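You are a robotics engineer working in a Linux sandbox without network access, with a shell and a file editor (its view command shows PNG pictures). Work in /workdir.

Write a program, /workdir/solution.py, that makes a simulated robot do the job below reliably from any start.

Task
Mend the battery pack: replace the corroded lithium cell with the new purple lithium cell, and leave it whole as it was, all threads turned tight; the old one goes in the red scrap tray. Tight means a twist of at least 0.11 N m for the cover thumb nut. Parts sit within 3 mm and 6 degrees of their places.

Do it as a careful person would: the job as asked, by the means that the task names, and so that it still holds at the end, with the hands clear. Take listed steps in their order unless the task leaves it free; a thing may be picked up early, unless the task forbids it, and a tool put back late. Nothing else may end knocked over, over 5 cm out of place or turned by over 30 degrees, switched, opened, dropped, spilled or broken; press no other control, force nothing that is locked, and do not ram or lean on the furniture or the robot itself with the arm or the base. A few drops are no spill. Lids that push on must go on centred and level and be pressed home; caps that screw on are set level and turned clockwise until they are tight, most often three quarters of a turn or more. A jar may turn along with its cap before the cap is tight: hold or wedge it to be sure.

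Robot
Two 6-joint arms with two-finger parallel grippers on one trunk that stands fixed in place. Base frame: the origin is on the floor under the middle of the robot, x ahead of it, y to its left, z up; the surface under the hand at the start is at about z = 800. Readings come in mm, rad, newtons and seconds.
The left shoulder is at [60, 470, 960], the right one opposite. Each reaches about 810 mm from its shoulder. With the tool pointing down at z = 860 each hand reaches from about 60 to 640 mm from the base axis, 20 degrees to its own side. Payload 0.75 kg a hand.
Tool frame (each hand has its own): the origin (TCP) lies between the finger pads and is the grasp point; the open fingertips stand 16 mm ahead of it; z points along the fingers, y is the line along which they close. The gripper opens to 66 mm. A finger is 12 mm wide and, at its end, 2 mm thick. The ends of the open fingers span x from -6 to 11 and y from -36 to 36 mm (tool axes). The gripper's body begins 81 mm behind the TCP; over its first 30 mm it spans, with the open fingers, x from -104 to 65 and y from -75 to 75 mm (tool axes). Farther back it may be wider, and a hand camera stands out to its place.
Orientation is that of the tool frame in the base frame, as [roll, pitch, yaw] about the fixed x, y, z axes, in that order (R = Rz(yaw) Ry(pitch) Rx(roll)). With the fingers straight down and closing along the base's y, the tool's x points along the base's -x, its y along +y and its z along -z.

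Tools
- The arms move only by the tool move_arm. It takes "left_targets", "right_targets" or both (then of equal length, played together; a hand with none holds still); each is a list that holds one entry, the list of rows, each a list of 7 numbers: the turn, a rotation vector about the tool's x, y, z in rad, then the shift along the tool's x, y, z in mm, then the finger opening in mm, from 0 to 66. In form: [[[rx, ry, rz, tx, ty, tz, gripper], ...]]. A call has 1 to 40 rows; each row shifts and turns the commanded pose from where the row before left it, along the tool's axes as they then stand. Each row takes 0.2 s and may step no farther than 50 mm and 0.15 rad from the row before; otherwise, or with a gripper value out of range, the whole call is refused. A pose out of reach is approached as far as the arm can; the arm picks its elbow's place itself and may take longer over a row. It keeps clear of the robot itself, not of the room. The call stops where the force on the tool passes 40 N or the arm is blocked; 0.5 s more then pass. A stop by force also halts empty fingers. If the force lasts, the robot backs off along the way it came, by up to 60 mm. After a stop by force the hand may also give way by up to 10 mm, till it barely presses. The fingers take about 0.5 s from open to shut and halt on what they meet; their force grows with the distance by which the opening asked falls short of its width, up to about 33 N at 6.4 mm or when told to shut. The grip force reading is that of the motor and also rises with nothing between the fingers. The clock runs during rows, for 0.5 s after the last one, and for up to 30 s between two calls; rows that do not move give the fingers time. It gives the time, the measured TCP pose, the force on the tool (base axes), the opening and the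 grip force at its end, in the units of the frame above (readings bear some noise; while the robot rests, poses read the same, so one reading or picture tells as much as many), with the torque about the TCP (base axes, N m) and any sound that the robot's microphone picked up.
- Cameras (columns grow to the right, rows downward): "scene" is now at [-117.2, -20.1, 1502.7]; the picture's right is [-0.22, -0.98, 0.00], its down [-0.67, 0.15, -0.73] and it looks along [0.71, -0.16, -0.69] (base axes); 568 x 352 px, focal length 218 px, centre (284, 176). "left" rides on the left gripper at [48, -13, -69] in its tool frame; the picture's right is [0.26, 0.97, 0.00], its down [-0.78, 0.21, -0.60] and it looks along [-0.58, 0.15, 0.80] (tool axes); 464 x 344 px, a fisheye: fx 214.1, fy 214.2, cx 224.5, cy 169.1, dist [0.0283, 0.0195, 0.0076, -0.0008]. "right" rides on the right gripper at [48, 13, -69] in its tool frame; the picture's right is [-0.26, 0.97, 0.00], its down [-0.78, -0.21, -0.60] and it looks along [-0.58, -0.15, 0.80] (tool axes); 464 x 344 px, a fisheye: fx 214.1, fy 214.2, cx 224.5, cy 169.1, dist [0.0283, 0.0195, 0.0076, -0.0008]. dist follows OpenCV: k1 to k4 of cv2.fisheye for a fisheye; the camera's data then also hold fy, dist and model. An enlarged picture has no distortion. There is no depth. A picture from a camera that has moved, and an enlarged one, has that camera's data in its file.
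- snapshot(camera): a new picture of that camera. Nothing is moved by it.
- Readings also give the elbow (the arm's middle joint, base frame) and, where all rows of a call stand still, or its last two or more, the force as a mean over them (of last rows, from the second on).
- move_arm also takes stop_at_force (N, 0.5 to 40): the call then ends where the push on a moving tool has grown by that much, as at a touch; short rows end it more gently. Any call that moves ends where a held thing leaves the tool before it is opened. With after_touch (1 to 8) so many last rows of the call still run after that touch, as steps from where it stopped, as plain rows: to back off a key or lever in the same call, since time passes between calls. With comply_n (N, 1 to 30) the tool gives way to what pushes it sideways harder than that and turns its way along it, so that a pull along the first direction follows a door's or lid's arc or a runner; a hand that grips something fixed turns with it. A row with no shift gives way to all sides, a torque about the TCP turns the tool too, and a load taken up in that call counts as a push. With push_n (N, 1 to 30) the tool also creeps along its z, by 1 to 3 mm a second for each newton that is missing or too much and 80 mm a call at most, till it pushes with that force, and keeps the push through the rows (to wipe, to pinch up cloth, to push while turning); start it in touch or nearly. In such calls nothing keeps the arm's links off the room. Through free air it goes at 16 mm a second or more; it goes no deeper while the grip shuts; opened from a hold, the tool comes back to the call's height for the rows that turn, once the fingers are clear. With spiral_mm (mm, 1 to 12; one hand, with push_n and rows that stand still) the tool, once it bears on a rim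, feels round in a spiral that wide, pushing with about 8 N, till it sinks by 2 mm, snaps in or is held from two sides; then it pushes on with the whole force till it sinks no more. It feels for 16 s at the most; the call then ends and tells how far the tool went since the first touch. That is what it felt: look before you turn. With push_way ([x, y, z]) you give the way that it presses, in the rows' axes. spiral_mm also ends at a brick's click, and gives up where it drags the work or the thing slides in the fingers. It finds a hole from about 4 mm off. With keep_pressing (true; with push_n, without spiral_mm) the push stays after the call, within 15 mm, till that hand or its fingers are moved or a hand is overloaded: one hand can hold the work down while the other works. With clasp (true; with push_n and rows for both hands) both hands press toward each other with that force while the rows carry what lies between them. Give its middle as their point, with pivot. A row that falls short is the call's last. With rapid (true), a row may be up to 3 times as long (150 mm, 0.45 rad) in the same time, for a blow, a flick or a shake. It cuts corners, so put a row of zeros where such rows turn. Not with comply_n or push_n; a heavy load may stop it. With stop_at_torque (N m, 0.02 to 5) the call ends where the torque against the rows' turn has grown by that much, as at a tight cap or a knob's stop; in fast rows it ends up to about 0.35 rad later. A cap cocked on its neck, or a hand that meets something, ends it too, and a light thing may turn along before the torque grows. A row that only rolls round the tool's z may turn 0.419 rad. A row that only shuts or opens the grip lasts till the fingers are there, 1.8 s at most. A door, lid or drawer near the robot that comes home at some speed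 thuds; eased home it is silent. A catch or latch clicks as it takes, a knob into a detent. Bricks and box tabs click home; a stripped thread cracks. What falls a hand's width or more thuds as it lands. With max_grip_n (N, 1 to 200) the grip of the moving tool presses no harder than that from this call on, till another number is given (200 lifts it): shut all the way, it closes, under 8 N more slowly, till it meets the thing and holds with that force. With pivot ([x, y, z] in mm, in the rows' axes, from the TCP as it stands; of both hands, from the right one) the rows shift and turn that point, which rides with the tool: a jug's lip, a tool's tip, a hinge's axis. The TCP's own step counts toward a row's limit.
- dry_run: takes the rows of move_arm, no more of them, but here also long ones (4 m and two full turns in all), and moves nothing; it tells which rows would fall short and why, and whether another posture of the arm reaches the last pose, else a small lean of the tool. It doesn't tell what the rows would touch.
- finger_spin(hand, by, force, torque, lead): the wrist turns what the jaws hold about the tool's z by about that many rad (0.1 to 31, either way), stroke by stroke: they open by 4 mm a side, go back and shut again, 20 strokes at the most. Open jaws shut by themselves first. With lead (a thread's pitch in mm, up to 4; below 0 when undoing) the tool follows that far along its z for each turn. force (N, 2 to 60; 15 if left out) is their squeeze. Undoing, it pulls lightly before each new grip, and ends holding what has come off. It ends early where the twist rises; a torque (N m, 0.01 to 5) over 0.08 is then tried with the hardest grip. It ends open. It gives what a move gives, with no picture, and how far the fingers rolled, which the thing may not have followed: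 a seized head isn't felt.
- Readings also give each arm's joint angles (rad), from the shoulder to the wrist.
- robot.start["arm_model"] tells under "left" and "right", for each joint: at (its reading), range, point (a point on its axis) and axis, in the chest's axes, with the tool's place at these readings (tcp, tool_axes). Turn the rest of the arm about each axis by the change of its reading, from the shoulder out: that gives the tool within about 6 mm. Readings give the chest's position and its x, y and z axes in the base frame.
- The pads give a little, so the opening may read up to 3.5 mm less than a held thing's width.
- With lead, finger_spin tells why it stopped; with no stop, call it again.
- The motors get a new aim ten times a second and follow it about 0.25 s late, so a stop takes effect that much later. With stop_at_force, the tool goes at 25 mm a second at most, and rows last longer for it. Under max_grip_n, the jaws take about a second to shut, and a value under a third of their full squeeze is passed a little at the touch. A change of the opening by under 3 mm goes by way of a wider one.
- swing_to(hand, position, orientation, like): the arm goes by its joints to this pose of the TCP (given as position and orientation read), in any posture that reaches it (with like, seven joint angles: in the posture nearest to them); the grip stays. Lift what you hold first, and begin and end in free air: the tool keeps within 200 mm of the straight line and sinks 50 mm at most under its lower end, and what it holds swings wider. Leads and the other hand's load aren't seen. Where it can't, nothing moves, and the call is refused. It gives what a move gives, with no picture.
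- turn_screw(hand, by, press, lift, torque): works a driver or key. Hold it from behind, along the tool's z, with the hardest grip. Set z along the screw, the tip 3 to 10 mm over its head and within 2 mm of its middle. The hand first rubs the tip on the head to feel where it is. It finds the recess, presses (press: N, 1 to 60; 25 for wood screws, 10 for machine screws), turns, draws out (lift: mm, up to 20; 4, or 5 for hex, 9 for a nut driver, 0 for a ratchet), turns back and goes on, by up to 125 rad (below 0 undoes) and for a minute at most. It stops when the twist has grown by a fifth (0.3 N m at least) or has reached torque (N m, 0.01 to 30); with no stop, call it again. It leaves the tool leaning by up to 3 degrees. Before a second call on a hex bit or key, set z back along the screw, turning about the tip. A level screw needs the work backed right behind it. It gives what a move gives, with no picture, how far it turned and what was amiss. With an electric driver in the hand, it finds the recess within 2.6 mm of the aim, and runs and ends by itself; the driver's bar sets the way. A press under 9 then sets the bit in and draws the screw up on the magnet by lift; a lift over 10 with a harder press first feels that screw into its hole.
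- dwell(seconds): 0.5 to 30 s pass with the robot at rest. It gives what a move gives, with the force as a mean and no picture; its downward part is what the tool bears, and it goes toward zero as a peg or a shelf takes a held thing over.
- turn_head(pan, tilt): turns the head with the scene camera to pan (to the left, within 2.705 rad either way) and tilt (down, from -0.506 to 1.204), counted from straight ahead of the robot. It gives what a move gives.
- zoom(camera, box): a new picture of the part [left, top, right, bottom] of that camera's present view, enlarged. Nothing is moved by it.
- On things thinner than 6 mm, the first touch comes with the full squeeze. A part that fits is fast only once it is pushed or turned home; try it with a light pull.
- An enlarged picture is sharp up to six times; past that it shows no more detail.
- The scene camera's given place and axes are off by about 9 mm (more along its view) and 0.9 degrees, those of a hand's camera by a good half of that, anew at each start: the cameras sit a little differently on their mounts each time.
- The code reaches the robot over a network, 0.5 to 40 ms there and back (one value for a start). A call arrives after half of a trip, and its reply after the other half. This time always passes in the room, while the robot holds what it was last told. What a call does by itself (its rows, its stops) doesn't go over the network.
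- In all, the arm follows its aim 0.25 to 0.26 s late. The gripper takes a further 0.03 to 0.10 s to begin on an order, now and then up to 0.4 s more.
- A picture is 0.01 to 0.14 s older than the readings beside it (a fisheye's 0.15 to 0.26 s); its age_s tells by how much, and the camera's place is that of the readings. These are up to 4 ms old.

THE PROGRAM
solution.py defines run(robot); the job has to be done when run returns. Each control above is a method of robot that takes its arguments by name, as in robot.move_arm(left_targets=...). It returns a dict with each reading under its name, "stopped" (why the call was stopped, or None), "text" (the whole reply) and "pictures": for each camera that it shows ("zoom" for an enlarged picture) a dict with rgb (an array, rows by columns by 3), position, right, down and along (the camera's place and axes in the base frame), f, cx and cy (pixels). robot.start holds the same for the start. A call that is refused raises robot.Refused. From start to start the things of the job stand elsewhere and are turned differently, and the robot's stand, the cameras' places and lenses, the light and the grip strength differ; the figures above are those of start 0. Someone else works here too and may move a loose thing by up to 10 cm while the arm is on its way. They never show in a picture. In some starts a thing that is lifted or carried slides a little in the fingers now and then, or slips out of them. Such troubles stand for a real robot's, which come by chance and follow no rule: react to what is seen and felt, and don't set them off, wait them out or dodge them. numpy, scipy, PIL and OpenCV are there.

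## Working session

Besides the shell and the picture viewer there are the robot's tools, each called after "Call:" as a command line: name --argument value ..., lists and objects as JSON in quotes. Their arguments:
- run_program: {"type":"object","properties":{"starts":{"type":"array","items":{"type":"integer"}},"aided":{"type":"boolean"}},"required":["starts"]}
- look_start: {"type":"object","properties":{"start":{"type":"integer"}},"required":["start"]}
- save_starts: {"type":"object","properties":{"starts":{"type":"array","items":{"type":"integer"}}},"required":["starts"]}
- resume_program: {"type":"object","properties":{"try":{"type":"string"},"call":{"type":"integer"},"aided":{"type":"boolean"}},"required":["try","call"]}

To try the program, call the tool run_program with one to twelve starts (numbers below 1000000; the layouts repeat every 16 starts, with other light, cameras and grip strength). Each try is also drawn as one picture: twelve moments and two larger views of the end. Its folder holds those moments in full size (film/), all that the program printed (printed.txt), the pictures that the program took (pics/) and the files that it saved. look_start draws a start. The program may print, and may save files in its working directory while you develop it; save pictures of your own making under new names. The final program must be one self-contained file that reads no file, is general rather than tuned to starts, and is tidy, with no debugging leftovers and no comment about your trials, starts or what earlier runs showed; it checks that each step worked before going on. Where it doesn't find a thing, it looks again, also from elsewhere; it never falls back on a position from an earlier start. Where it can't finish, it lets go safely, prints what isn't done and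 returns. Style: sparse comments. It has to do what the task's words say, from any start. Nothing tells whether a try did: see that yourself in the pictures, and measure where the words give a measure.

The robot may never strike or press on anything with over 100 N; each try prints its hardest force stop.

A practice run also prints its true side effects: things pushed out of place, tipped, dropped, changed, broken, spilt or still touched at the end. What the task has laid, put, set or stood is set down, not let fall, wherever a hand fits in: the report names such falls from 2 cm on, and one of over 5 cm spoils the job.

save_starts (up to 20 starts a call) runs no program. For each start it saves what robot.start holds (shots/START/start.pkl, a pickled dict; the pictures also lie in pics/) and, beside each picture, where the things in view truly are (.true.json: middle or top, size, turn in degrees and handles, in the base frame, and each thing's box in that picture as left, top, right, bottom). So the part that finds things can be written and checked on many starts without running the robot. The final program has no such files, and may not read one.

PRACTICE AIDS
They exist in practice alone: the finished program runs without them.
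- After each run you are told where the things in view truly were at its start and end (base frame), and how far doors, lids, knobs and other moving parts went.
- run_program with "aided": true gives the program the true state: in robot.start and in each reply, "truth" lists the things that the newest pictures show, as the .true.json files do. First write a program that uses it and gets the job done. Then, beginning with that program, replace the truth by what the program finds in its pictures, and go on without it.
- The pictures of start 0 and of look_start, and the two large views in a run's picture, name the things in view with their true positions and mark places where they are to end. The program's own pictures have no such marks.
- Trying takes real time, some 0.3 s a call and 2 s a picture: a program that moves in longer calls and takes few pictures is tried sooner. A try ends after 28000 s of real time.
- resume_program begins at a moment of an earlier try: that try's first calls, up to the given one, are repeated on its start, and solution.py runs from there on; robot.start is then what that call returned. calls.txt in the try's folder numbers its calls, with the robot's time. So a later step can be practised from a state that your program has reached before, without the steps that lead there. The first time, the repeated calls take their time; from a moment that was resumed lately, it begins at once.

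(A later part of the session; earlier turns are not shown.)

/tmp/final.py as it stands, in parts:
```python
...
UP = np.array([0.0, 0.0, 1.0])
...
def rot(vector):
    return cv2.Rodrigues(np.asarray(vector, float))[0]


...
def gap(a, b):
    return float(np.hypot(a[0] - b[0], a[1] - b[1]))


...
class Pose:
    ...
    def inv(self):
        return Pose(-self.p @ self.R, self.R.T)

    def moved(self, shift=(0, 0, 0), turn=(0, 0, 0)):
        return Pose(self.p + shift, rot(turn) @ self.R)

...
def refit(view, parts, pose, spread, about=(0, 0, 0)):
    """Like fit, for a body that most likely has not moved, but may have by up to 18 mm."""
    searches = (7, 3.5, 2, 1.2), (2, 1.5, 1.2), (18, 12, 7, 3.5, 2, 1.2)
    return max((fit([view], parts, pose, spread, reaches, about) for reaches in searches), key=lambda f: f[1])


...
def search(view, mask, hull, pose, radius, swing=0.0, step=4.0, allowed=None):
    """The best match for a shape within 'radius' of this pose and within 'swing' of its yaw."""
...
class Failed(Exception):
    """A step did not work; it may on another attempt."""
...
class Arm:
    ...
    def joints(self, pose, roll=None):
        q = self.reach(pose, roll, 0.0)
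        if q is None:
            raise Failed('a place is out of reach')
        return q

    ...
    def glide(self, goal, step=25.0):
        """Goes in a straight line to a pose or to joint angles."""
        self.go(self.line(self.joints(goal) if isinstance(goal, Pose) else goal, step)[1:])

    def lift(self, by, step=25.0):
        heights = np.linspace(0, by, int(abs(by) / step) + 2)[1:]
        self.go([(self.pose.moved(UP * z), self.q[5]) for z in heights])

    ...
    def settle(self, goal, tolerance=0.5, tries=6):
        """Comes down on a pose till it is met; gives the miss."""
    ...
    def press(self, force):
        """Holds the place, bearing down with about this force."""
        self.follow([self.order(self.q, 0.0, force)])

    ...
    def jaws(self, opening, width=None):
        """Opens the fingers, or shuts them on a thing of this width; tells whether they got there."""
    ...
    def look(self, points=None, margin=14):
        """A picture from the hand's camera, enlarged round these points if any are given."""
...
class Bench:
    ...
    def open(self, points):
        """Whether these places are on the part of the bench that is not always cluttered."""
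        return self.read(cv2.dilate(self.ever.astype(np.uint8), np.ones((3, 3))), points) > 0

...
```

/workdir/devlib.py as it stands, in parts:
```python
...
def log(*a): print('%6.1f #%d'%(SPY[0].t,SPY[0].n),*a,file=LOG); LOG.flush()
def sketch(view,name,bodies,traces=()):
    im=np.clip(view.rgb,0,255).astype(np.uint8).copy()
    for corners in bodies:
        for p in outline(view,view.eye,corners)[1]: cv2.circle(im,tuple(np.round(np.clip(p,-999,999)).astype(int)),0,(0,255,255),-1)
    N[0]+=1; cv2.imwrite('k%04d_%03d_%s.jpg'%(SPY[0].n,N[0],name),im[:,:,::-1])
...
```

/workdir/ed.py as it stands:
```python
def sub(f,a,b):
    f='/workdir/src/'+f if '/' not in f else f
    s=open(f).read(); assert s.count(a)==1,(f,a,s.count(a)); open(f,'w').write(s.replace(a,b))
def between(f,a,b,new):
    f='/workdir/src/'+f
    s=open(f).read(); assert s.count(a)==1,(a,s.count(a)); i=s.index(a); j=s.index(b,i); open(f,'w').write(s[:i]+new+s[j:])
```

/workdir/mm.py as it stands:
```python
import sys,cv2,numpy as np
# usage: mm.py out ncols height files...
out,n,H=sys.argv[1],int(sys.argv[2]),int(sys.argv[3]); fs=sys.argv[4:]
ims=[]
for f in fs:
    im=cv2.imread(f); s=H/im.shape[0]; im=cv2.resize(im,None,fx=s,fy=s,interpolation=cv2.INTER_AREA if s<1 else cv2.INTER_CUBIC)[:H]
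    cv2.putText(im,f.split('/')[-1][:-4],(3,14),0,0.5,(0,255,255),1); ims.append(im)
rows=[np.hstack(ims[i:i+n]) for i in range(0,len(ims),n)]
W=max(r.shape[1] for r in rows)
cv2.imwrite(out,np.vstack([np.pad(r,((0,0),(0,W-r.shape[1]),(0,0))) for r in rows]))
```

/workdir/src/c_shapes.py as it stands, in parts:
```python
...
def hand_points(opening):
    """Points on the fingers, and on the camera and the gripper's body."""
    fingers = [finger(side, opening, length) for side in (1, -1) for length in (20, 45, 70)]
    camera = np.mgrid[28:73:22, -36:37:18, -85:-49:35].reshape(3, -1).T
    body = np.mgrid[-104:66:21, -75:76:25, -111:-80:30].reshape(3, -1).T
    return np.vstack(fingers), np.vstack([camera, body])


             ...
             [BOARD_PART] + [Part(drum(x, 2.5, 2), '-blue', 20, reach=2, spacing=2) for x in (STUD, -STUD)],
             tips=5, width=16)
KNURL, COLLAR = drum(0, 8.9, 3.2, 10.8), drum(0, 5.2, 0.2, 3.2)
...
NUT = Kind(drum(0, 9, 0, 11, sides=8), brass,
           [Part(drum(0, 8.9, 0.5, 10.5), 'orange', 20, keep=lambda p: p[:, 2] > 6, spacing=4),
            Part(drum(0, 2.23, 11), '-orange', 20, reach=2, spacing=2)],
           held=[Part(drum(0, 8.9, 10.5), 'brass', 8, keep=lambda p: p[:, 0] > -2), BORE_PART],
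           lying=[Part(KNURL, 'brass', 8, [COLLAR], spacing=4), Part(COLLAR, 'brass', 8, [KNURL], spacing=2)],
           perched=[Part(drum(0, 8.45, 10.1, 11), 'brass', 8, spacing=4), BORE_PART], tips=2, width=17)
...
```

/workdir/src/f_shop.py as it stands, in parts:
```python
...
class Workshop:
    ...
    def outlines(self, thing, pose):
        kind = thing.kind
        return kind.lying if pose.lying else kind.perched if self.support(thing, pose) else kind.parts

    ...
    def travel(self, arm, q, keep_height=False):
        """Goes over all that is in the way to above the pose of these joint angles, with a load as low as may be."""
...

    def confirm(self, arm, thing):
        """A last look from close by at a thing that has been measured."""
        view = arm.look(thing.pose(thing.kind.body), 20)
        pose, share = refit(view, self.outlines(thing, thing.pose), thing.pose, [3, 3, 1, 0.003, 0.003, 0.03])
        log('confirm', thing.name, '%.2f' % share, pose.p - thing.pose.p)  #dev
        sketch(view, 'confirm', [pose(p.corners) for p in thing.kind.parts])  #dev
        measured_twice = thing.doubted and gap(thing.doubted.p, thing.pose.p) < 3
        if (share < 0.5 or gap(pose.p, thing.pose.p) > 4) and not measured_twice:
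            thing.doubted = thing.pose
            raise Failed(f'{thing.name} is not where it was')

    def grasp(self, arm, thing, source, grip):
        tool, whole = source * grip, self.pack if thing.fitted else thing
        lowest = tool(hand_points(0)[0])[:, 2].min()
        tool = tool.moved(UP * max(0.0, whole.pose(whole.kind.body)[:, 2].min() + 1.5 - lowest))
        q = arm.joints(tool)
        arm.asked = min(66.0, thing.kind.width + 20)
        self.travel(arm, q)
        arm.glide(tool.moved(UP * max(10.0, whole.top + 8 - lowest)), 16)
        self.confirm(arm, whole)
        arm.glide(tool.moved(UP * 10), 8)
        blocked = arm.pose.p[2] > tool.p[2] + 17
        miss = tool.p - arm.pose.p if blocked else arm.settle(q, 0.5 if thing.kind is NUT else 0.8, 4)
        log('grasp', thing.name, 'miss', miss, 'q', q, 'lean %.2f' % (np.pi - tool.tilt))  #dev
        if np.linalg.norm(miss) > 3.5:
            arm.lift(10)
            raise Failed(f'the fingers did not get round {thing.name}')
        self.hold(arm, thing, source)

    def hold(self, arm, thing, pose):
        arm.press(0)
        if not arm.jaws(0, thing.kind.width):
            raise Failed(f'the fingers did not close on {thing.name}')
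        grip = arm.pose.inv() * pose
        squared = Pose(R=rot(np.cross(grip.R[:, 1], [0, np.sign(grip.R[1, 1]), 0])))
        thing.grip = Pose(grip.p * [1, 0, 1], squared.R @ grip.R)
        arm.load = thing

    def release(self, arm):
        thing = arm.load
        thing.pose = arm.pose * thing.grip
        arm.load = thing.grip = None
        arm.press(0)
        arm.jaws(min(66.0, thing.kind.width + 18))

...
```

```bash
cd /workdir && python3 sum.py 052 | cut -c1-260
```

```text
== 052_start70
 367.3 #292 regard the cover share 1.00 [ -0.    -0.52 -23.85] [-0.75  0.97  0.21] grip [ 0.8  -0.52 47.09]
 444.1 #355 TROUBLE putting the corroded cell in the scrap tray the corroded cell left the fingers
 444.8 #356       NOTE move_arm stopped in row 1 (left hand): the held thing left the tool; the commanded pose is now the measured one ['stopped in row 1 (left hand): the
 461.0 #369 recover the corroded cell in pack [-40.3 129.5   0.9] yaw 30.9
 557.5 #444 regard the new cell share 0.80 [ 0.9  -0.   -0.71] [-0.96  4.19  0.96] grip [37.13 -0.   46.24]
    z4.5 tight 3.4:0.11 3.3:0.11 3.2:0.17 | z3.7 tight 3.5:0.07 3.4:0.15 3.3:0.15 | z4.0 tight -0.1:0.14 -0.2:0.13 -0.2:0.19
== 052_start71
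    z2.0 tight 3.2:0.15 3.2:0.13 3.1:0.20 | z4.9 tight 3.5:0.09 3.4:0.12 3.3:0.19 | z4.7 tight -0.1:0.05 -0.2:0.17 -0.2:0.18
== 052_start73
 395.5 #330       NOTE move_arm stopped in row 8 (left hand): the held thing left the tool; the commanded pose is now the measured one ['stopped in row 8 (left hand): the
 395.5 #330 TROUBLE taking off the contact board the contact board left the fingers
 411.4 #344 recover the contact board in pack [-1.  -0.6 70.2] yaw -0.2
 643.9 #546 grasp the new cell miss [-0.16 -0.28 -1.8 ] q [1.16 0.87 0.87 0.   1.4  0.01] lean 0.00
1041.5 #921    peck miss [ 0.18  0.04 -0.29] depth 3.8 drift [-0.44  0.61]
    z1.0 slid 2.9:0.16 2.8:0.12 2.7:0.01 | z4.1 tight p9 2.4:0.17 2.3:0.14 | z0.5 slid 2.3:0.10 2.2:0.08 2.1:-0.02 | z1.4 tight 1.6:0.01 1.5:-0.05 1.2:0.21 | z4.5 tight p11 -0.1:0.18 -0.2:0.17
== 052_start78
1056.1 #919    peck miss [-0.24  0.09 -0.16] depth 4.1 drift [0.35 0.03]
    z0.9 slid 3.1:0.09 3.0:0.11 3.0:0.09 | z2.5 tight p9 2.6:-0.08 2.3:0.24 | z2.5 tight 3.1:0.11 3.0:0.16 3.0:0.17 | z1.1 slid -0.3:0.08 -0.4:-0.03 -0.5:-0.07 | z0.9 slid -0.9:0.04 -1.0:-0.08 -1.3:0.30 | z5.2 tight p8 -1.6:0.24
== 052_start79
 384.6 #327 regard thumb nut 2 share 0.32 [-0.02  0.34 -2.15] [-0.18  1.12  0.04] grip [ 0.02  0.34 20.15]
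 424.9 #359 regard the cover share 1.00 [ 0.24 -0.05 -4.79] [-0.08  1.53  0.21] grip [ 0.33 -0.05 27.01]
 682.4 #583    peck miss [-0.32  0.23 -0.43] depth -0.1 drift [ 2.67 -1.01]
 687.2 #588 regard the new cell share 0.95 [-2.82 -0.39  0.56] [-0.5   3.29 -0.24] grip [ 3.28 -0.23 57.95]
 696.5 #595    peck miss [-0.12  0.12  0.16] depth -0.3 drift [ 2.72 -1.08]
 702.0 #601 regard the new cell share 0.97 [-3.54 -0.02  0.52] [ 0.01  4.21 -0.27] grip [ 6.78 -0.22 57.24]
 752.3 #644 TROUBLE putting back the contact board the fingers did not close on the contact board
 849.9 #731    peck miss [ 0.69  1.11 -3.45] depth -5.5 drift [-0.69 -1.11]
 854.6 #736 regard the cover share 1.00 [-0.07 -0.17 -5.28] [-0.18  0.27 -0.02] grip [ 0.27 -0.45 26.72]
 863.5 #744    peck miss [ 0.07  0.23 -0.36] depth 0.0 drift [ 0.76 -1.01]
 930.1 #806    peck miss [-0.05 -0.13 -0.03] depth 4.0 drift [0.82 0.52]
    z2.3 tight 2.4:0.12 2.3:0.15 2.2:0.20 | z3.9 tight 2.7:0.11 2.7:0.16 2.6:0.18 | z3.1 tight -0.2:0.09 -0.3:0.18 -0.4:0.20
== 052_start80
 805.0 #673    peck miss [-0.12  0.04 -0.21] depth 4.4 drift [ 0.13 -1.11]
1012.8 #874    peck miss [ 0.28  0.8  -0.33] depth 3.8 drift [0.53 0.82]
    z0.7 slid 3.3:0.12 3.2:0.12 3.1:0.16 | z4.6 tight p9 2.8:0.27 | z2.1 tight 3.5:0.11 3.4:0.15 3.3:0.16 | z1.7 tight -0.3:-0.01 -0.4:0.18 -0.4:0.30
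== 052_start81
  62.1 #54 grasp the pack miss [-0.51  0.24 -1.66] q [ 0.83  0.75  1.05 -0.    1.35  0.05] lean 0.00
 789.4 #676 TROUBLE putting back the cover the cover was not where the hand could take it
1104.5 #974    peck miss [-0.79  0.13 -0.11] depth 4.3 drift [0.09 0.21]
1292.2 #1164       NOTE move_arm stopped in row 2 (left hand): the held thing left the tool; the commanded pose is now the measured one ['stopped in row 2 (left hand): th
    z1.6 tight 3.1:0.12 3.0:0.16 2.9:0.19 | z0.0 slid 2.9:0.08 2.8:0.12 2.7:0.01 | z1.0 slid 1.9:-0.07 1.5:-0.10 1.2:-0.02 | z5.4 tight p8 0.8:0.20 | z0.9 slid -0.4:-0.00 -0.5:0.08 -0.6:0.18 | z2.4 tight p9 -0.9:0.01 -1.2:0.25
== 052_start85
 245.8 #215 regard thumb nut 1 share 0.49 [-0.05  0.21  0.68] [-0.34  0.68  0.01] grip [ 0.05  0.21 17.32]
 427.1 #363 regard the cover share 1.00 [ 0.16  0.17 -4.94] [ 0.39 -0.92  0.03] grip [ 1.94 -0.17 27.25]
 629.5 #536 regard the new cell share 0.98 [ 1.34  0.06 -8.28] [0.15 0.07 0.13] grip [-0.96  0.06 68.33]
 726.7 #616 TROUBLE putting back the contact board the fingers did not close on the contact board
 758.3 #640 confirm the contact board 1.00 [-1.22  0.61  2.6 ]
 763.9 #647 TROUBLE putting back the contact board the fingers did not close on the contact board
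 801.0 #678 TROUBLE putting back the contact board the fingers did not close on the contact board
 838.2 #710 TROUBLE putting back the contact board the fingers did not close on the contact board
 875.3 #741 TROUBLE putting back the contact board the fingers did not close on the contact board
 912.0 #772 TROUBLE putting back the contact board the fingers did not close on the contact board
    
cal fingers                  n  19 [0.64 0.65 0.7  0.74]
cal thing                    n  19 [0.8  0.87 0.93 0.99]
calibrated                   n  19 [0.75 0.77 0.83 0.89]
check pack                   n  26 [0.67 0.67 0.94 1.  ]
confirm the contact board    n  14 [1. 1. 1. 1.]
confirm the corroded cell    n   8 [1. 1. 1. 1.]
confirm the cover            n   8 [1. 1. 1. 1.]
confirm the new cell         n  16 [0.77 0.94 0.96 0.99]
confirm the pack             n  35 [0.92 0.98 1.   1.  ]
confirm thumb nut            n  14 [0.62 0.78 0.9  1.  ]
grasp miss                   n  95 [0.18 0.3  0.63 1.83]
in hand                      n  28 [0.84 0.88 0.93 0.99]
nut height                   n  14 [3.5 3.7 4.1 4.4]
peck depth                   n  40 [-5.5   3.42  6.55  8.5 ]
proud                        n  22 [-1.   -0.68 -0.    1.2 ]
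put height                   n  66 [-1.7 -1.2  0.1  1.6]
regard the contact board     n  15 [0.96 0.99 1.   1.  ]
regard the corroded cell     n  15 [0.96 1.   1.   1.  ]
regard the cover             n  18 [0.94 0.95 1.   1.  ]
regard the new cell          n  18 [0.79 0.88 0.97 1.  ]
regard the pack              n  10 [0.75 0.76 0.98 1.  ]
regard thumb nut             n  16 [0.32 0.54 0.76 0.82]
risen                        n  16 [-0.2  -0.05  0.3   1.4 ]
sight the contact board      n  15 [0.94 0.94 1.   1.  ]
sight the corroded cell      n  17 [1. 1. 1. 1.]
sight the cover              n   9 [0.92 0.94 0.98 1.  ]
sight the new cell           n  16 [0.86 0.87 0.94 0.96]
sight the pack               n 114 [0.73 0.79 0.88 0.95]
sight the scrap tray         n   8 [0.8  0.82 0.92 1.  ]
sight thumb nut              n  14 [1. 1. 1. 1.]
stud                         n  14 [0.95 0.95 1.   1.  ]
watch share                  n 273 [0.85 0.96 1.   1.  ]
```

```bash
cd /workdir && grep -A70 "== putting back the contact board" runs/052_start85/log.txt | grep -vE "shows|survey|the pack" | cut -c1-220; echo; grep -B1 -A32 "== putting back the contact board" runs/052_start79/log.txt | grep -vE "shows|survey|the pack" | cut -c1-220; grep -h "grasp the contact board" runs/04*/log.txt runs/052*/log.txt | cut -c1-150; sed -n 606,622p runs/052_start85/calls.txt; grep "put the contact" runs/052_start85/log.txt
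```

```text
 691.8 #588 == putting back the contact board
 715.1 #605 sight left the contact board [378.8 475.2 799.2] yaw 179.8 share [0.94 0.94 0.94] moved [ 1.46 -0.34 -0.82]
 721.1 #609 confirm the contact board 1.00 [-1.21  0.27  1.8 ]
 723.6 #612 grasp the contact board miss [0.06 0.11 1.09] q [0.02 0.22 2.18 0.   0.74 0.01] lean 0.01
 726.7 #616 TROUBLE putting back the contact board the fingers did not close on the contact board 
 752.2 #636 sight left the contact board [378.9 474.9 798.6] yaw 179.8 share [0.94 0.94 0.94] moved [ 0.15 -0.29 -0.55]
 758.3 #640 confirm the contact board 1.00 [-1.22  0.61  2.6 ]
 760.7 #643 grasp the contact board miss [-0.05  0.03  0.34] q [0.02 0.22 2.18 0.   0.74 0.01] lean 0.00
 763.9 #647 TROUBLE putting back the contact board the fingers did not close on the contact board 
 789.5 #667 sight left the contact board [378.  474.8 799.1] yaw 179.7 share [1. 1. 1.] moved [-0.92 -0.04  0.49]
 795.4 #671 confirm the contact board 1.00 [-0.88  0.    2.09]
 797.9 #674 grasp the contact board miss [0.18 0.1  0.45] q [0.02 0.22 2.18 0.   0.74 0.01] lean 0.00
 801.0 #678 TROUBLE putting back the contact board the fingers did not close on the contact board 
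 826.1 #698 sight left the contact board [378.1 474.5 799.1] yaw 179.8 share [0.95 0.95 0.95] moved [ 0.03 -0.36  0.02]
 832.8 #703 confirm the contact board 1.00 [-0.55  0.43  2.01]
 835.3 #706 grasp the contact board miss [-0.21  0.34 -0.34] q [0.02 0.22 2.18 0.   0.74 0.01] lean 0.00
 838.2 #710 TROUBLE putting back the contact board the fingers did not close on the contact board 

 721.2 #616 CHECKPOINT 7 call 616 cpu 37 []
 721.2 #616 == putting back the contact board
 741.0 #633 sight left the contact board [347.6 440.6 799.7] yaw -0.1 share [1. 1. 1.] moved [-0.88 -2.62 -0.29]
 746.9 #637 confirm the contact board 1.00 [0.4  2.23 0.99]
 749.3 #640 grasp the contact board miss [0.77 0.13 1.03] q [0.13 0.12 2.32 0.   0.7  0.12] lean 0.00
 752.3 #644 TROUBLE putting back the contact board the fingers did not close on the contact board 
 776.4 #664 sight left the contact board [347.4 442.2 800.3] yaw 0.4 share [1. 1. 1.] moved [-0.18  1.69  0.62]
 782.1 #668 confirm the contact board 1.00 [0.55 2.3  0.4 ]
 386.2 #322 grasp the contact board miss [-0.31 -0.34  0.41] q [ 1.04  0.53  1.37 -0.01  1.24 -0.03] lean 0.01
 626.9 #514 grasp the contact board miss [ 0.59 -0.14 -0.19] q [ 0.76  0.75  1.24  0.    1.16 -0.81] lean 0.00
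 666.4 #549 grasp the contact board miss [ 0.    0.04 -0.17] q [ 0.76  0.75  1.24  0.    1.16 -0.8 ] lean 0.00
 394.4 #323 grasp the contact board miss [-0.59  0.22 -0.71] q [ 1.09  0.63  1.21 -0.    1.31 -0.35] lean 0.00
 655.9 #540 grasp the contact board miss [0.53 0.43 1.29] q [0.38 0.2  2.21 0.   0.73 0.37] lean 0.00
 382.6 #310 grasp the contact board miss [-0.42 -0.06 -0.42] q [0.98 0.5  1.42 0.   1.22 0.24] lean 0.00
 641.4 #534 grasp the contact board miss [-0.56 -0.17 -0.03] q [0.25 0.11 2.34 0.   0.69 0.24] lean 0.00
 457.9 #381 grasp the contact board miss [-0.07 -0.04 -0.37] q [ 0.99  0.5   1.43  0.    1.22 -0.19] lean 0.00
 674.6 #561 grasp the contact board miss [0.61 0.18 1.55] q [0.05 0.16 2.28 0.   0.71 0.04] lean 0.00
 365.8 #303 grasp the contact board miss [ 0.48 -0.23 -0.55] q [ 0.81  0.14  1.99 -0.01  1.01 -0.25] lean 0.01
 523.2 #436 grasp the contact board miss [-0.17 -0.25 -1.06] q [ 0.52  0.44  1.8   0.    0.9  -0.52] lean 0.00
 362.9 #304 grasp the contact board miss [-0.25 -0.21  0.59] q [ 0.89  0.25  1.82 -0.    1.07 -0.72] lean 0.01
 543.8 #460 grasp the contact board miss [-0.55 -0.17 -0.45] q [ 0.67  0.61  1.48 -0.    1.05 -0.89] lean 0.00
 457.6 #393 grasp the contact board miss [0.07 0.32 0.28] q [ 0.53  0.34  1.69  0.01  1.12 -0.69] lean 0.01
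 686.4 #586 grasp the contact board miss [-0.56 -0.13 -1.6 ] q [0.91 0.76 1.2  0.   1.18 0.9 ] lean 0.00
 389.2 #330 grasp the contact board miss [ 0.43 -0.27 -0.02] q [ 0.95  0.65  1.16 -0.    1.33 -1.05] lean 0.00
 619.2 #519 grasp the contact board miss [ 0.79 -0.04  1.46] q [0.11 0.1  2.36 0.   0.68 0.11] lean 0.00
 382.4 #310 grasp the contact board miss [-0.21 -0.23 -0.6 ] q [ 0.99  0.5   1.42 -0.    1.22  0.24] lean 0.00
 383.8 #331 grasp the contact board miss [-0.39  0.15 -0.1 ] q [ 0.66  0.56  1.31 -0.01  1.27  0.1 ] lean 0.01
 613.4 #529 grasp the contact board miss [-0.13 -0.46  0.13] q [-0.02  0.21  2.18  0.    0.75  0.5 ] lean 0.00
 449.1 #379 grasp the contact board miss [-0.12 -0.22 -0.59] q [ 0.9   0.51  1.4  -0.    1.24 -0.68] lean 0.00
 719.3 #615 grasp the contact board miss [-0.02  0.17 -0.17] q [ 0.65  0.81  1.09 -0.    1.24 -0.92] lean 0.00
 458.5 #386 grasp the contact board miss [ 0.37  0.22 -0.28] q [0.79 0.38 1.62 0.01 1.15 0.24] lean 0.01
 740.9 #622 grasp the contact board miss [0.34 0.13 0.15] q [ 1.03  0.89  0.95 -0.    1.3  -1.59] lean 0.00
 387.5 #330 grasp the contact board miss [-0.32 -0.67 -0.21] q [ 0.9   0.53  1.38  0.    1.23 -0.37] lean 0.00
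 664.8 #577 grasp the contact board miss [0.33 0.01 0.13] q [0.17 0.09 2.36 0.   0.68 0.17] lean 0.00
 451.1 #382 grasp the contact board miss [ 0.52 -0.05  0.2 ] q [ 0.49  0.41  1.57 -0.01  1.16 -0.16] lean 0.01
 695.1 #590 grasp the contact board miss [0.56 0.27 0.17] q [0.84 0.76 1.21 0.   1.17 0.32] lean 0.00
 382.3 #330 grasp the contact board miss [-0.41 -0.53 -0.44] q [ 0.74  0.53  1.37 -0.    1.23 -1.45] lean 0.00
 626.4 #535 grasp the contact board miss [0.44 0.25 0.54] q [-0.05  0.38  1.9   0.    0.86 -0.05] lean 0.00
 459.2 #397 grasp the contact board miss [0.41 0.64 0.3 ] q [ 1.01  0.54  1.36 -0.    1.24 -0.31] lean 0.01
 684.5 #592 grasp the contact board miss [ 0.22 -0.32 -0.32] q [0.24 0.12 2.33 0.   0.7  0.25] lean 0.00
 586.0 #504 grasp the contact board miss [ 0.51  0.52 -0.06] q [ 0.89  0.39  1.62  0.12  0.89 -1.35] lean 0.27
 395.9 #317 grasp the contact board miss [-0.24 -0.3   0.02] q [ 1.06  0.55  1.33  0.    1.26 -0.26] lean 0.00
 656.9 #525 grasp the contact board miss [0.69 0.01 1.14] q [0.29 0.16 2.27 0.   0.72 0.29] lean 0.00
 456.9 #385 grasp the contact board miss [0.07 0.12 0.12] q [ 0.77  0.18  1.93 -0.    1.03 -0.52] lean 0.00
 730.6 #626 grasp the contact board miss [-0.31  0.29 -0.4 ] q [ 1.09  0.68  1.36  0.    1.1  -0.47] lean 0.00
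 391.5 #327 grasp the contact board miss [-0.56  0.21 -0.31] q [0.98 0.5  1.42 0.02 1.22 0.22] lean 0.01
 434.6 #361 grasp the contact board miss [ 0.49 -0.28  0.55] q [0.98 0.49 1.43 0.01 1.21 0.23] lean 0.01
 702.6 #596 grasp the contact board miss [-0.23  0.33  1.01] q [0.09 0.12 2.33 0.01 0.7  0.08] lean 0.00
 457.4 #380 grasp the contact board miss [-0.07  0.2  -0.48] q [ 0.91  0.52  1.4   0.    1.22 -0.65] lean 0.00
 727.7 #611 grasp the contact board miss [ 0.02 -0.07 -0.64] q [ 0.67  0.83  1.09  0.    1.23 -0.9 ] lean 0.00
 451.4 #383 grasp the contact board miss [-0.27 -0.39 -0.33] q [0.79 0.38 1.62 0.02 1.14 0.25] lean 0.01
 749.3 #640 grasp the contact board miss [0.77 0.13 1.03] q [0.13 0.12 2.32 0.   0.7  0.12] lean 0.00
 784.5 #671 grasp the contact board miss [0.06 0.1  0.61] q [0.12 0.12 2.32 0.   0.7  0.12] lean 0.00
 405.8 #335 grasp the contact board miss [ 0.35  0.03 -0.09] q [ 0.91  0.52  1.39 -0.    1.22 -0.35] lean 0.01
 679.3 #567 grasp the contact board miss [-0.28  0.05  0.31] q [0.09 0.11 2.34 0.   0.69 0.09] lean 0.00
 472.8 #403 grasp the contact board miss [-0.32  0.21 -0.37] q [ 0.44  0.47  1.48 -0.01  1.19  0.04] lean 0.01
 716.8 #609 grasp the contact board miss [-0.79  0.03 -1.24] q [0.84 0.77 1.19 0.   1.18 0.32] lean 0.00
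 452.3 #386 grasp the contact board miss [ 0.31 -0.19 -0.05] q [ 0.93  0.55  1.34 -0.    1.26 -1.26] lean 0.00
 723.6 #612 grasp the contact board miss [0.06 0.11 1.09] q [0.02 0.22 2.18 0.   0.74 0.01] lean 0.01
 760.7 #643 grasp the contact board miss [-0.05  0.03  0.34] q [0.02 0.22 2.18 0.   0.74 0.01] lean 0.00
 797.9 #674 grasp the contact board miss [0.18 0.1  0.45] q [0.02 0.22 2.18 0.   0.74 0.01] lean 0.00
 835.3 #706 grasp the contact board miss [-0.21  0.34 -0.34] q [0.02 0.22 2.18 0.   0.74 0.01] lean 0.00
 872.0 #737 grasp the contact board miss [ 0.64 -0.14  0.29] q [0.02 0.22 2.18 0.   0.74 0.02] lean 0.00
 908.9 #768 grasp the contact board miss [-0.48 -0.   -0.5 ] q [0.02 0.22 2.18 0.   0.74 0.02] lean 0.00
606 718.7 s move_arm
607 720.4 s move_arm
608 721.1 s move_arm
609 721.1 s zoom
610 722.0 s move_arm
611 722.8 s swing_to
612 723.6 s swing_to
613 724.3 s move_arm
614 725.2 s move_arm
615 726.0 s move_arm
616 726.7 s move_arm
617 727.4 s move_arm
618 728.3 s move_arm
619 731.3 s move_arm
620 732.2 s move_arm
621 734.2 s move_arm
622 734.2 s zoom
 465.9 #396 put the contact board [376. 476. 800.] yaw 180.0 z -1 F 2 17 height 1.3
```

```bash
cd /workdir && python3 mm.py /tmp/m.png 3 340 $(ls runs/052_start85/k06[01]*{sight,confirm}*.jpg | tail -3) $(ls runs/052_start85/k06[345]*{sight,confirm}*.jpg | sort | head -5 | tail -3)
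```

```text
(no output)
```

View /tmp/m.png

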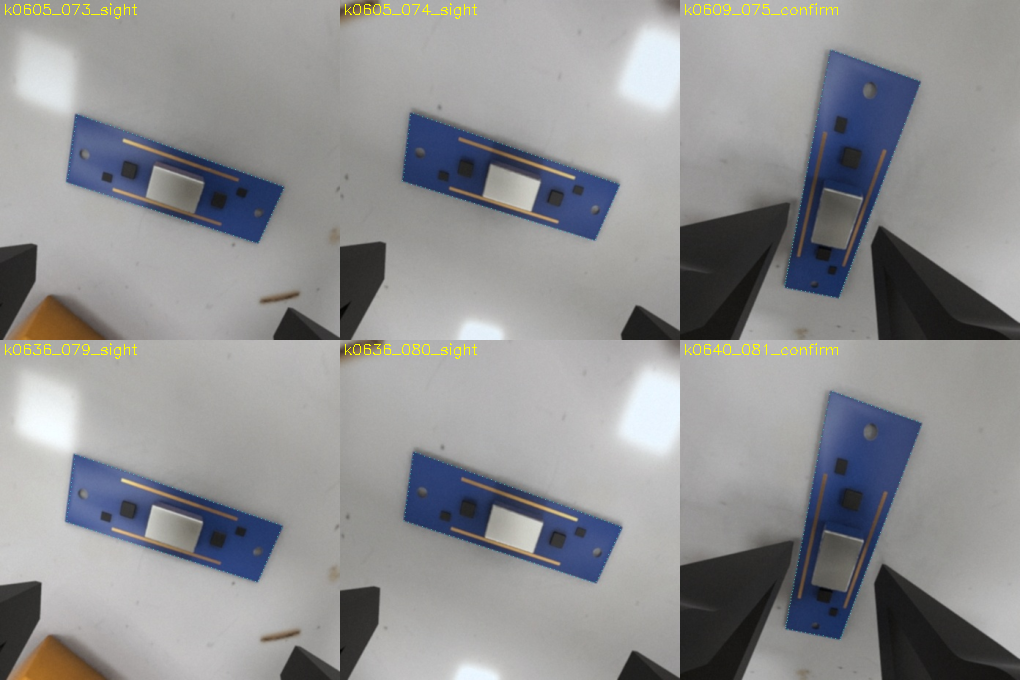

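```bash
cd /workdir && cat > t.py <<'E'
import re,glob,numpy as np
np.set_printoptions(precision=2,suppress=True,linewidth=200)
D={}
for f in sorted(glob.glob('runs/04[04]*/log.txt')+glob.glob('runs/052*/log.txt')):
    c=g=None
    for l in open(f):
        m=re.search(r'sight \w+ (.*?) \[(.*?)\]',l)
        if m: sz=float(m.group(2).split()[2])
        m=re.search(r'confirm (.*) ([\d.]+) \[(.*?)\]',l)
        if m: c=(m.group(1),np.array(m.group(3).split(),float))
        m=re.search(r'grasp (.*) miss \[(.*?)\] q \[(.*?)\] lean (.*)',l)
        if m: g=(m.group(1),np.array(m.group(2).split(),float),np.array(m.group(3).split(),float),float(m.group(4)))
        m=re.search(r'regard (.*) share ([\d.]+) \[(.*?)\]',l)
        if m and g and g[0]==m.group(1):
            r=np.array(m.group(3).split(),float)
            if abs(r[2])<3.5 and g[3]<.1: D.setdefault((g[0].rstrip('12 '),c[0].rstrip('12 ')),[]).append((c[1][2],r[2],g[2][2],sz-800))
            g=None
for k,v in D.items():
    v=np.array(v)
    print(k,len(v),'mean',v.mean(0),'sd',v.std(0),'corr',np.corrcoef(v.T)[1],'slope',np.polyfit(v[:,0],v[:,1],1))
v=np.array(D['the contact board','the contact board']); print(v[np.argsort(v[:,2])])
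E
python3 t.py; ls runs/052_start85/film/ | head -20
```

```text
('the cover', 'the pack') 19 mean [0.01 0.39 1.51 0.08] sd [0.3  0.36 0.22 0.25] corr [ 0.64  1.    0.44 -0.71] slope [0.77 0.39]
('the contact board', 'the pack') 23 mean [-0.03  0.16  1.48  0.49] sd [0.45 0.36 0.21 0.3 ] corr [ 0.58  1.   -0.25 -0.59] slope [0.46 0.17]
('the corroded cell', 'the pack') 22 mean [ 0.45  1.39  1.52 -0.25] sd [0.28 0.97 0.21 0.26] corr [-0.02  1.   -0.09  0.08] slope [-0.08  1.43]
('the new cell', 'the new cell') 37 mean [-0.19 -0.56  1.11  0.  ] sd [0.43 0.81 0.37 0.72] corr [ 0.5   1.   -0.3  -0.26] slope [ 0.95 -0.38]
('the contact board', 'the contact board') 22 mean [0.24 0.35 1.81 0.42] sd [0.35 0.53 0.53 0.86] corr [ 0.75  1.    0.37 -0.12] slope [1.13 0.08]
('the cover', 'the cover') 21 mean [0.18 0.37 2.06 0.16] sd [0.19 0.74 0.13 0.67] corr [-0.11  1.    0.07  0.09] slope [-0.42  0.45]
('thumb nut', 'thumb nut') 29 mean [ 0.48 -0.21  1.83  2.69] sd [0.7  1.53 0.32 3.9 ] corr [0.66 1.   0.55 0.88] slope [ 1.43 -0.9 ]
('the corroded cell', 'the corroded cell') 10 mean [ 1.53  1.28  1.31 -0.27] sd [0.51 0.58 0.26 0.77] corr [ 0.9   1.    0.09 -0.45] slope [ 1.01 -0.27]
('the pack', 'the pack') 20 mean [-0.05  0.17  1.36  0.04] sd [0.24 0.26 0.43 0.19] corr [ 0.42  1.   -0.06 -0.47] slope [0.46 0.2 ]
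[[-0.54  0.12  0.95 -0.1 ]
 [-0.13 -0.09  1.09  0.9 ]
 [ 0.34  0.28  1.09  0.2 ]
 [-0.32 -1.17  1.19  1.2 ]
 [-0.1  -0.34  1.2   0.3 ]
 [ 0.46  0.44  1.21  0.  ]
 [ 0.55  0.89  1.24 -0.7 ]
 [ 0.85  1.01  1.36  0.  ]
 [ 0.52  0.52  1.48  0.6 ]
 [ 0.07 -0.2   1.8   0.3 ]
 [-0.22  0.16  1.9   2.  ]
 [ 0.65  1.2   2.18 -0.7 ]
 [ 0.21 -0.03  2.21 -0.2 ]
 [ 0.5   0.21  2.27 -1.2 ]
 [-0.11  0.09  2.28 -0.8 ]
 [ 0.4   0.99  2.32  0.3 ]
 [ 0.52  0.59  2.33  1.  ]
 [ 0.02  0.24  2.33  1.1 ]
 [ 0.27  0.58  2.34  1.8 ]
 [ 0.62  0.69  2.34  1.5 ]
 [ 0.31  0.9   2.36  1.5 ]
 [ 0.39  0.58  2.36  0.3 ]]
00_0s.png
01_30s.png
02_67s.png
03_101s.png
04_147s.png
05_209s.png
06_328s.png
07_456s.png
08_591s.png
09_693s.png
10_813s.png
11_920s.png
```

```bash
cd /workdir && python3 - <<'E'
from ed import *
between('f_shop.py',"    def confirm(self, arm, thing):","    def release(self, arm):",'''    def confirm(self, arm, thing):
        """A last look from close by at a thing that has been measured; gives how much higher it seems."""
        view = arm.look(thing.pose(thing.kind.body), 20)
        pose, share = refit(view, self.outlines(thing, thing.pose), thing.pose, [3, 3, 1, 0.003, 0.003, 0.03])
        log('confirm', thing.name, '%.2f' % share, pose.p - thing.pose.p)  #dev
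        sketch(view, 'confirm', [pose(p.corners) for p in thing.kind.parts])  #dev
        measured_twice = thing.doubted and gap(thing.doubted.p, thing.pose.p) < 3
        if (share < 0.5 or gap(pose.p, thing.pose.p) > 4) and not measured_twice:
            thing.doubted = thing.pose
            raise Failed(f'{thing.name} is not where it was')
        return np.clip(pose.p[2] - thing.pose.p[2], -3, 3) * (share > 0.8 and not thing.kind.round)

    def grasp(self, arm, thing, source, grip):
        tool, whole = source * grip, self.pack if thing.fitted else thing
        lowest = tool(hand_points(0)[0])[:, 2].min()
        tool = tool.moved(UP * max(0.0, whole.pose(whole.kind.body)[:, 2].min() + 1.5 - lowest))
        arm.asked = opening = min(66.0, thing.kind.width + 20)
        self.travel(arm, arm.joints(tool))
        arm.glide(tool.moved(UP * max(10.0, whole.top + 8 - lowest)), 16)
        higher = UP * self.confirm(arm, whole)
        arm.glide(tool.moved(higher + UP * 10), 8)
        for goal in tool.moved(higher), tool.moved(higher + UP * 2.5):
            blocked = arm.pose.p[2] > goal.p[2] + 17
            miss = goal.p - arm.pose.p if blocked else arm.settle(goal, 0.5 if thing.kind is NUT else 0.8, 4)
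            log('grasp', thing.name, 'miss', miss, 'q', arm.q, 'lean %.2f' % (np.pi - tool.tilt))  #dev
            if np.linalg.norm(miss) > 3.5:
                arm.lift(10)
                raise Failed(f'the fingers did not get round {thing.name}')
            arm.press(0)
            if arm.jaws(0, thing.kind.width):
                return self.hold(arm, thing, source.moved(higher))
            log('NOT CLOSED', arm.opening)  #dev
            if arm.opening < thing.kind.width:
                break
            arm.jaws(opening)
        raise Failed(f'the fingers did not close on {thing.name}')

    def hold(self, arm, thing, pose):
        grip = arm.pose.inv() * pose
        squared = Pose(R=rot(np.cross(grip.R[:, 1], [0, np.sign(grip.R[1, 1]), 0])))
        thing.grip = Pose(grip.p * [1, 0, 1], squared.R @ grip.R)
        arm.load = thing

''')
sub('c_shapes.py',"tips=5, width=16","tips=6, width=16")
E
grep -n "self.hold(" src/*; F='shows|survey|watch share'
grep -A45 "== putting in the new cell" runs/052_start79/log.txt | grep -vE "$F" | cut -c1-200; echo; grep -A28 "== putting back the cover" runs/052_start79/log.txt | grep -vE "$F" | cut -c1-200; echo;  grep -A38 "== putting back the cover" runs/052_start81/log.txt | grep -vE "$F" | cut -c1-200; grep "put the cover" runs/052_start81/log.txt; grep -B6 -A6 "1292.2" runs/052_start81/log.txt | cut -c1-200
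```

```text
src/f_shop.py:383:                return self.hold(arm, thing, source.moved(higher))
 561.9 #477 == putting in the new cell
 566.9 #480 move the new cell [65.68 43.33]
 594.9 #508 calibration shares 0.9428571428571428 0.7359855334538878
 600.0 #511 calibrated right [ 367.5 -141.7  800. ] yaw 57.3 [ 0.06  0.06  0.07 -1.8  -0.74  1.72] [-2.73 -2.77 -3.13] [  59.55 -461.25  959.73] share 0.84
 609.3 #518 sight right the new cell [ 458.1 -113.7  799.9] yaw 3.7 tilt 0.6 share [0.88 0.88 0.87] moved [-5.54 -1.84  0.32]
 614.8 #522 confirm the new cell 0.97 [ 0.79  0.18 -0.98]
 619.1 #527 grasp the new cell miss [ 0.02 -0.35 -0.13] q [ 0.71  0.73  1.11  0.01  1.3  -0.14] lean 0.01
 627.1 #534 regard the new cell share 0.98 [ 0.98 -0.75 -1.26] [-0.59  0.1  -0.1 ] grip [ 1.06 -0.75 61.39]
 631.1 #539 put the new cell [300. -36. 800.] yaw 67.5 z -6 F 2 10 height -1.6
 647.2 #552 sight left the pack [369.6 165.8 799.4] yaw -30.3 share [0.83 0.83 0.83] moved [-0.43  0.03  0.04]
 654.8 #559 sight left the new cell [298.2 -35.3 799.1] yaw 69.5 share [0.95 0.31 0.96] moved [-3.36 -0.88 -0.91]
 660.7 #564 confirm the new cell 0.96 [0.66 0.48 0.32]

 805.5 #691 == putting back the cover
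 817.3 #701 sight left the pack [367.9 166.5 800.4] yaw -30.2 share [0.88 0.88 0.88] moved [ 0.33 -0.57  0.65]
 824.5 #708 sight left the cover [350.7 322.1 800. ] yaw -0.5 share [0.97 0.97 0.97] moved [-2.57 -1.09 -0.02]
 829.7 #712 confirm the cover 1.00 [1.14 1.37 0.52]
 832.9 #715 grasp the cover miss [ 0.33 -0.55  0.31] q [0.49 0.21 2.17 0.01 0.76 0.47] lean 0.01
 840.4 #722 regard the cover share 1.00 [ 1.12 -0.26  0.66] [-0.2   0.23  0.17] grip [ 0.2  -0.26 21.44]
 841.2 #724 check pack 0.76 [ 0.06 -0.21  0.  ] 0.1
 849.9 #731    peck miss [ 0.69  1.11 -3.45] depth -5.5 drift [-0.69 -1.11]
 854.6 #736 regard the cover share 1.00 [-0.07 -0.17 -5.28] [-0.18  0.27 -0.02] grip [ 0.27 -0.45 26.72]
 855.4 #738 check pack 0.94 [-0.28 -0.38  0.  ] -0.1
 863.5 #744    peck miss [ 0.07  0.23 -0.36] depth 0.0 drift [ 0.76 -1.01]
 868.3 #749 regard the cover share 0.95 [-0.13  0.21 -0.03] [0.04 0.58 0.02] grip [ 0.4  -0.24 26.75]
 869.1 #751 check pack 0.99 [-0.76  1.02 -0.  ] -0.1
 882.6 #764    peck miss [ 0.23 -0.13  0.09] depth 7.4 drift [ 0.69 -0.56]
 884.1 #765 seated the cover proud -0.0
 887.5 #768 CHECKPOINT 9 call 768 cpu 44 []
 887.5 #768 == tightening thumb nut 1

 739.4 #630 == putting back the cover
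 751.2 #640 sight left the pack [466.5 267.1 800.1] yaw -23.1 share [0.86 0.86 0.86] moved [ 0.6  -0.04  0.32]
 758.4 #647 sight left the cover [454.8 435.9 799.5] yaw 0.0 share [0.97 0.97 0.97] moved [ 1.2   0.31 -0.5 ]
 758.4 #647 move the cover [306.54    inf]
 765.0 #654 sight left the cover [454.8 436.  799.8] yaw -0.0 share [0.98 0.98 0.98] moved [0.03 0.09 0.34]
 771.5 #658 confirm the cover 1.00 [-0.63 -0.04 -0.44]
 774.7 #661 grasp the cover miss [ 0.16 -0.36  1.  ] q [0.06 0.61 1.54 0.02 1.3  0.05] lean 0.30
 781.6 #668 regard the cover share 1.00 [-0.64  0.08 -0.36] [ 0.12  0.1  -0.03] grip [-0.9   0.08 21.6 ]
 786.0 #673 put the cover [424. 532. 800.] yaw 30.0 z -6 F 2 17 height -0.9
 789.4 #676 TROUBLE putting back the cover the cover was not where the hand could take it 
 804.3 #689 sight left the pack [466.4 267.1 799.8] yaw -23.1 share [0.85 0.85 0.85] moved [-0.12 -0.02 -0.31]
 812.3 #696 sight left the cover [424.9 532.5 799.7] yaw 30.1 share [0.94 0.94 0.94] moved [ 0.67 -0.12 -0.27]
 817.9 #700 confirm the cover 1.00 [-0.71 -0.11  0.19]
 822.8 #705 grasp the cover miss [ 0.07 -0.01  0.35] q [-0.18  0.36  1.94  0.    0.84  0.34] lean 0.00
 831.3 #712 regard the cover share 0.95 [-0.56 -0.23  0.37] [-0.27  0.07  0.36] grip [ 2.44 -0.23 22.1 ]
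 448.8 #383 put the cover [452. 436. 800.] yaw 0.0 z -6 F 1 18 height -0.2
 786.0 #673 put the cover [424. 532. 800.] yaw 30.0 z -6 F 2 17 height -0.9
1235.6 #1099    do z 3.9 op 15.6 F 15 free 0.030 None p11 9.4:0.00 8.2:-0.01 7.0:-0.02 6.6:-0.03 6.3:-0.05 5.9:-0.06 5.6:-0.03 5.2:0.00 4.9:0.00
1242.5 #1105    watch share 1.00 [-1.12  1.11 -0.01] 0.2
1244.3 #1107    centre [-0.   -0.28  0.09]
1267.6 #1135    do z 0.0 op 15.9 F 26 free 0.030 slid p17 4.5:-0.05 4.2:-0.01 3.9:0.01 3.5:0.04 3.2:0.07 3.1:0.06 3.0:0.11 2.9:0.08 2.8:0.12 2.7:0.01
1272.9 #1141    watch share 1.00 [-0.05 -0.14  0.07] -0.2
1279.4 #1149    centre [ 0.03  0.02 -0.12]
1292.2 #1164       NOTE move_arm stopped in row 2 (left hand): the held thing left the tool; the commanded pose is now the measured one ['stopped in row 2 (left hand): the held thing left the tool; th
1292.2 #1164    do z 1.0 op 0.0 F 1 free 0.030 slid p9 2.4:0.14 2.3:-0.01 2.2:0.04 1.9:-0.07 1.5:-0.10 1.2:-0.02
1298.8 #1172    watch share 1.00 [-0.81 -4.21 -0.01] -11.3
1300.6 #1174    centre [0.23 0.02 0.07]
1305.4 #1180    do z 5.4 op 15.9 F 12 free 0.030 tight p8 0.8:0.20
1307.8 #1184    watch share 1.00 [-6.9  -4.91 -0.02] -10.2
1309.1 #1185 CHECKPOINT 11 call 1185 cpu 50 []
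1309.1 #1185 == trying thumb nut 1 again
```

```bash
cd /workdir && F='shows|survey|watch share'; grep -A100 "== putting the corroded" runs/052_start70/log.txt | grep -vE "$F" | cut -c1-200 | head -48; echo; grep -A30 "== taking off the contact" runs/052_start73/log.txt | grep -vE "$F" | cut -c1-200; sed -n 347,357p runs/052_start70/calls.txt
```

```text
 413.8 #332 == putting the corroded cell in the scrap tray
 426.7 #342 sight left the pack [288.8  35.  799.5] yaw -75.4 share [0.83 0.83 0.11] moved [-0.    0.15 -0.81]
 426.7 #342 purple [(np.float64(1.0), 24.0), (np.float64(0.0), 0.0), (np.float64(1.0), -24.0)]
 431.8 #346 confirm the pack 1.00 [-0.11  0.22  0.61]
 435.3 #349 grasp the corroded cell miss [ 0.   -0.3   0.77] q [ 1.06  0.58  1.37  0.    1.19 -0.25] lean 0.00
 444.1 #355 TROUBLE putting the corroded cell in the scrap tray the corroded cell left the fingers 
 444.8 #356       NOTE move_arm stopped in row 1 (left hand): the held thing left the tool; the commanded pose is now the measured one ['stopped in row 1 (left hand): the held thing left the tool; the
 461.0 #369 sight left the corroded cell [403.9 106.7 800.2] yaw -44.5 share [1. 1. 1.] moved [2.99 3.43 0.17]
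 461.0 #369 recover the corroded cell in pack [-40.3 129.5   0.9] yaw 30.9
 466.8 #372 move the corroded cell [16.74 70.9 ]
 477.7 #379 sight left the corroded cell [403.9 107.  799.3] yaw -45.8 share [1. 1. 1.] moved [-0.03  0.31 -0.89]
 484.1 #383 confirm the corroded cell 1.00 [-1.47  0.21  1.45]
 487.1 #386 grasp the corroded cell miss [-0.62  0.07 -1.31] q [ 0.79  0.45  1.65  0.01  0.74 -0.02] lean 0.30
 496.6 #394 regard the corroded cell share 1.00 [-1.2  -0.18 -0.27] [ 0.11 -0.26 -0.02] grip [17.89 -0.18 59.27]
 502.2 #399 put the corroded cell [ 287.6 -115.6  804. ] yaw -45.0 z -6 F 2 8 height 0.7
 512.6 #410 sight left the scrap tray [ 292.5 -116.8  800.9] yaw -20.4 share [0.83 0.83 0.83] moved [ 4.91 -1.16 -2.03]
 520.0 #418 sight left the corroded cell [ 287.6 -119.6  803.9] yaw -50.1 share [1. 1. 1.] moved [-0.2  -2.72 -0.12]
 520.0 #418 CHECKPOINT 6 call 418 cpu 24 []
 520.0 #418 == putting in the new cell
 527.2 #421 move the new cell [81.29 96.39]
 539.2 #428 sight left the new cell [ 388.6 -112.   800.4] yaw 2.0 share [0.94 0.13 0.94] moved [-0.22  3.48  0.65]
 544.7 #432 confirm the new cell 0.94 [-0.55 -0.22 -0.1 ]
 549.3 #437 grasp the new cell miss [-0.39 -0.45  0.33] q [ 0.84  1.05  0.71  0.8   1.09 -1.37] lean 0.80
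 557.5 #444 regard the new cell share 0.80 [ 0.9  -0.   -0.71] [-0.96  4.19  0.96] grip [37.13 -0.   46.24]
 562.6 #449 put the new cell [408. 112. 800.] yaw -90.0 z -6 F 2 12 height -0.8
 582.4 #462 sight left the pack [288.8  35.5 799.6] yaw -75.4 share [0.83 0.83 0.09] moved [0.07 0.49 0.12]
 589.3 #469 sight left the new cell [409.9 110.8 799.5] yaw -84.4 share [0.92 0.92 0.92] moved [ 0.59  2.06 -0.47]
 594.4 #473 confirm the new cell 0.97 [-0.12  0.09  0.13]
 598.7 #478 grasp the new cell miss [-0.    0.26 -0.29] q [0.77 0.63 1.3  0.   1.21 0.09] lean 0.00
 605.8 #485 regard the new cell share 0.97 [ 0.06  0.9  -0.09] [ 0.85  0.25 -0.7 ] grip [ 1.58  0.9  60.68]
 606.6 #487 check pack 1.00 [-0.07  0.37  0.03] 0.1
 619.0 #497    peck miss [-0.13  0.08  0.15] depth 6.2 drift [-0.17  0.3 ]
 622.2 #498 seated the new cell proud -0.5
 625.7 #501 CHECKPOINT 7 call 501 cpu 30 []
 625.7 #501 == putting back the contact board

 371.1 #310 == taking off the contact board
 383.2 #320 sight left the pack [323.8  72.8 800.5] yaw -42.7 tilt 0.8 share [0.88 0.88 0.88] moved [ 0.27 -0.04  0.39]
 388.6 #324 confirm the pack 1.00 [-0.36  0.8   0.57]
 391.5 #327 grasp the contact board miss [-0.56  0.21 -0.31] q [0.98 0.5  1.42 0.02 1.22 0.22] lean 0.01
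 395.5 #330       NOTE move_arm stopped in row 8 (left hand): the held thing left the tool; the commanded pose is now the measured one ['stopped in row 8 (left hand): the held thing left the tool; the
 395.5 #330 TROUBLE taking off the contact board the contact board left the fingers 
 411.4 #344 sight left the contact board [323.4  73.8 870.7] yaw -42.9 tilt 0.6 share [0.95 0.95 0.95] moved [-1.1   0.23 -0.77]
 411.4 #344 recover the contact board in pack [-1.  -0.6 70.2] yaw -0.2
347 433.7 s move_arm
348 434.5 s swing_to
349 435.3 s swing_to
350 436.1 s move_arm
351 437.0 s move_arm
352 439.4 s move_arm
353 440.9 s move_arm
354 443.3 s move_arm
355 444.1 s move_arm
356 444.8 s move_arm
357 445.7 s move_arm
```

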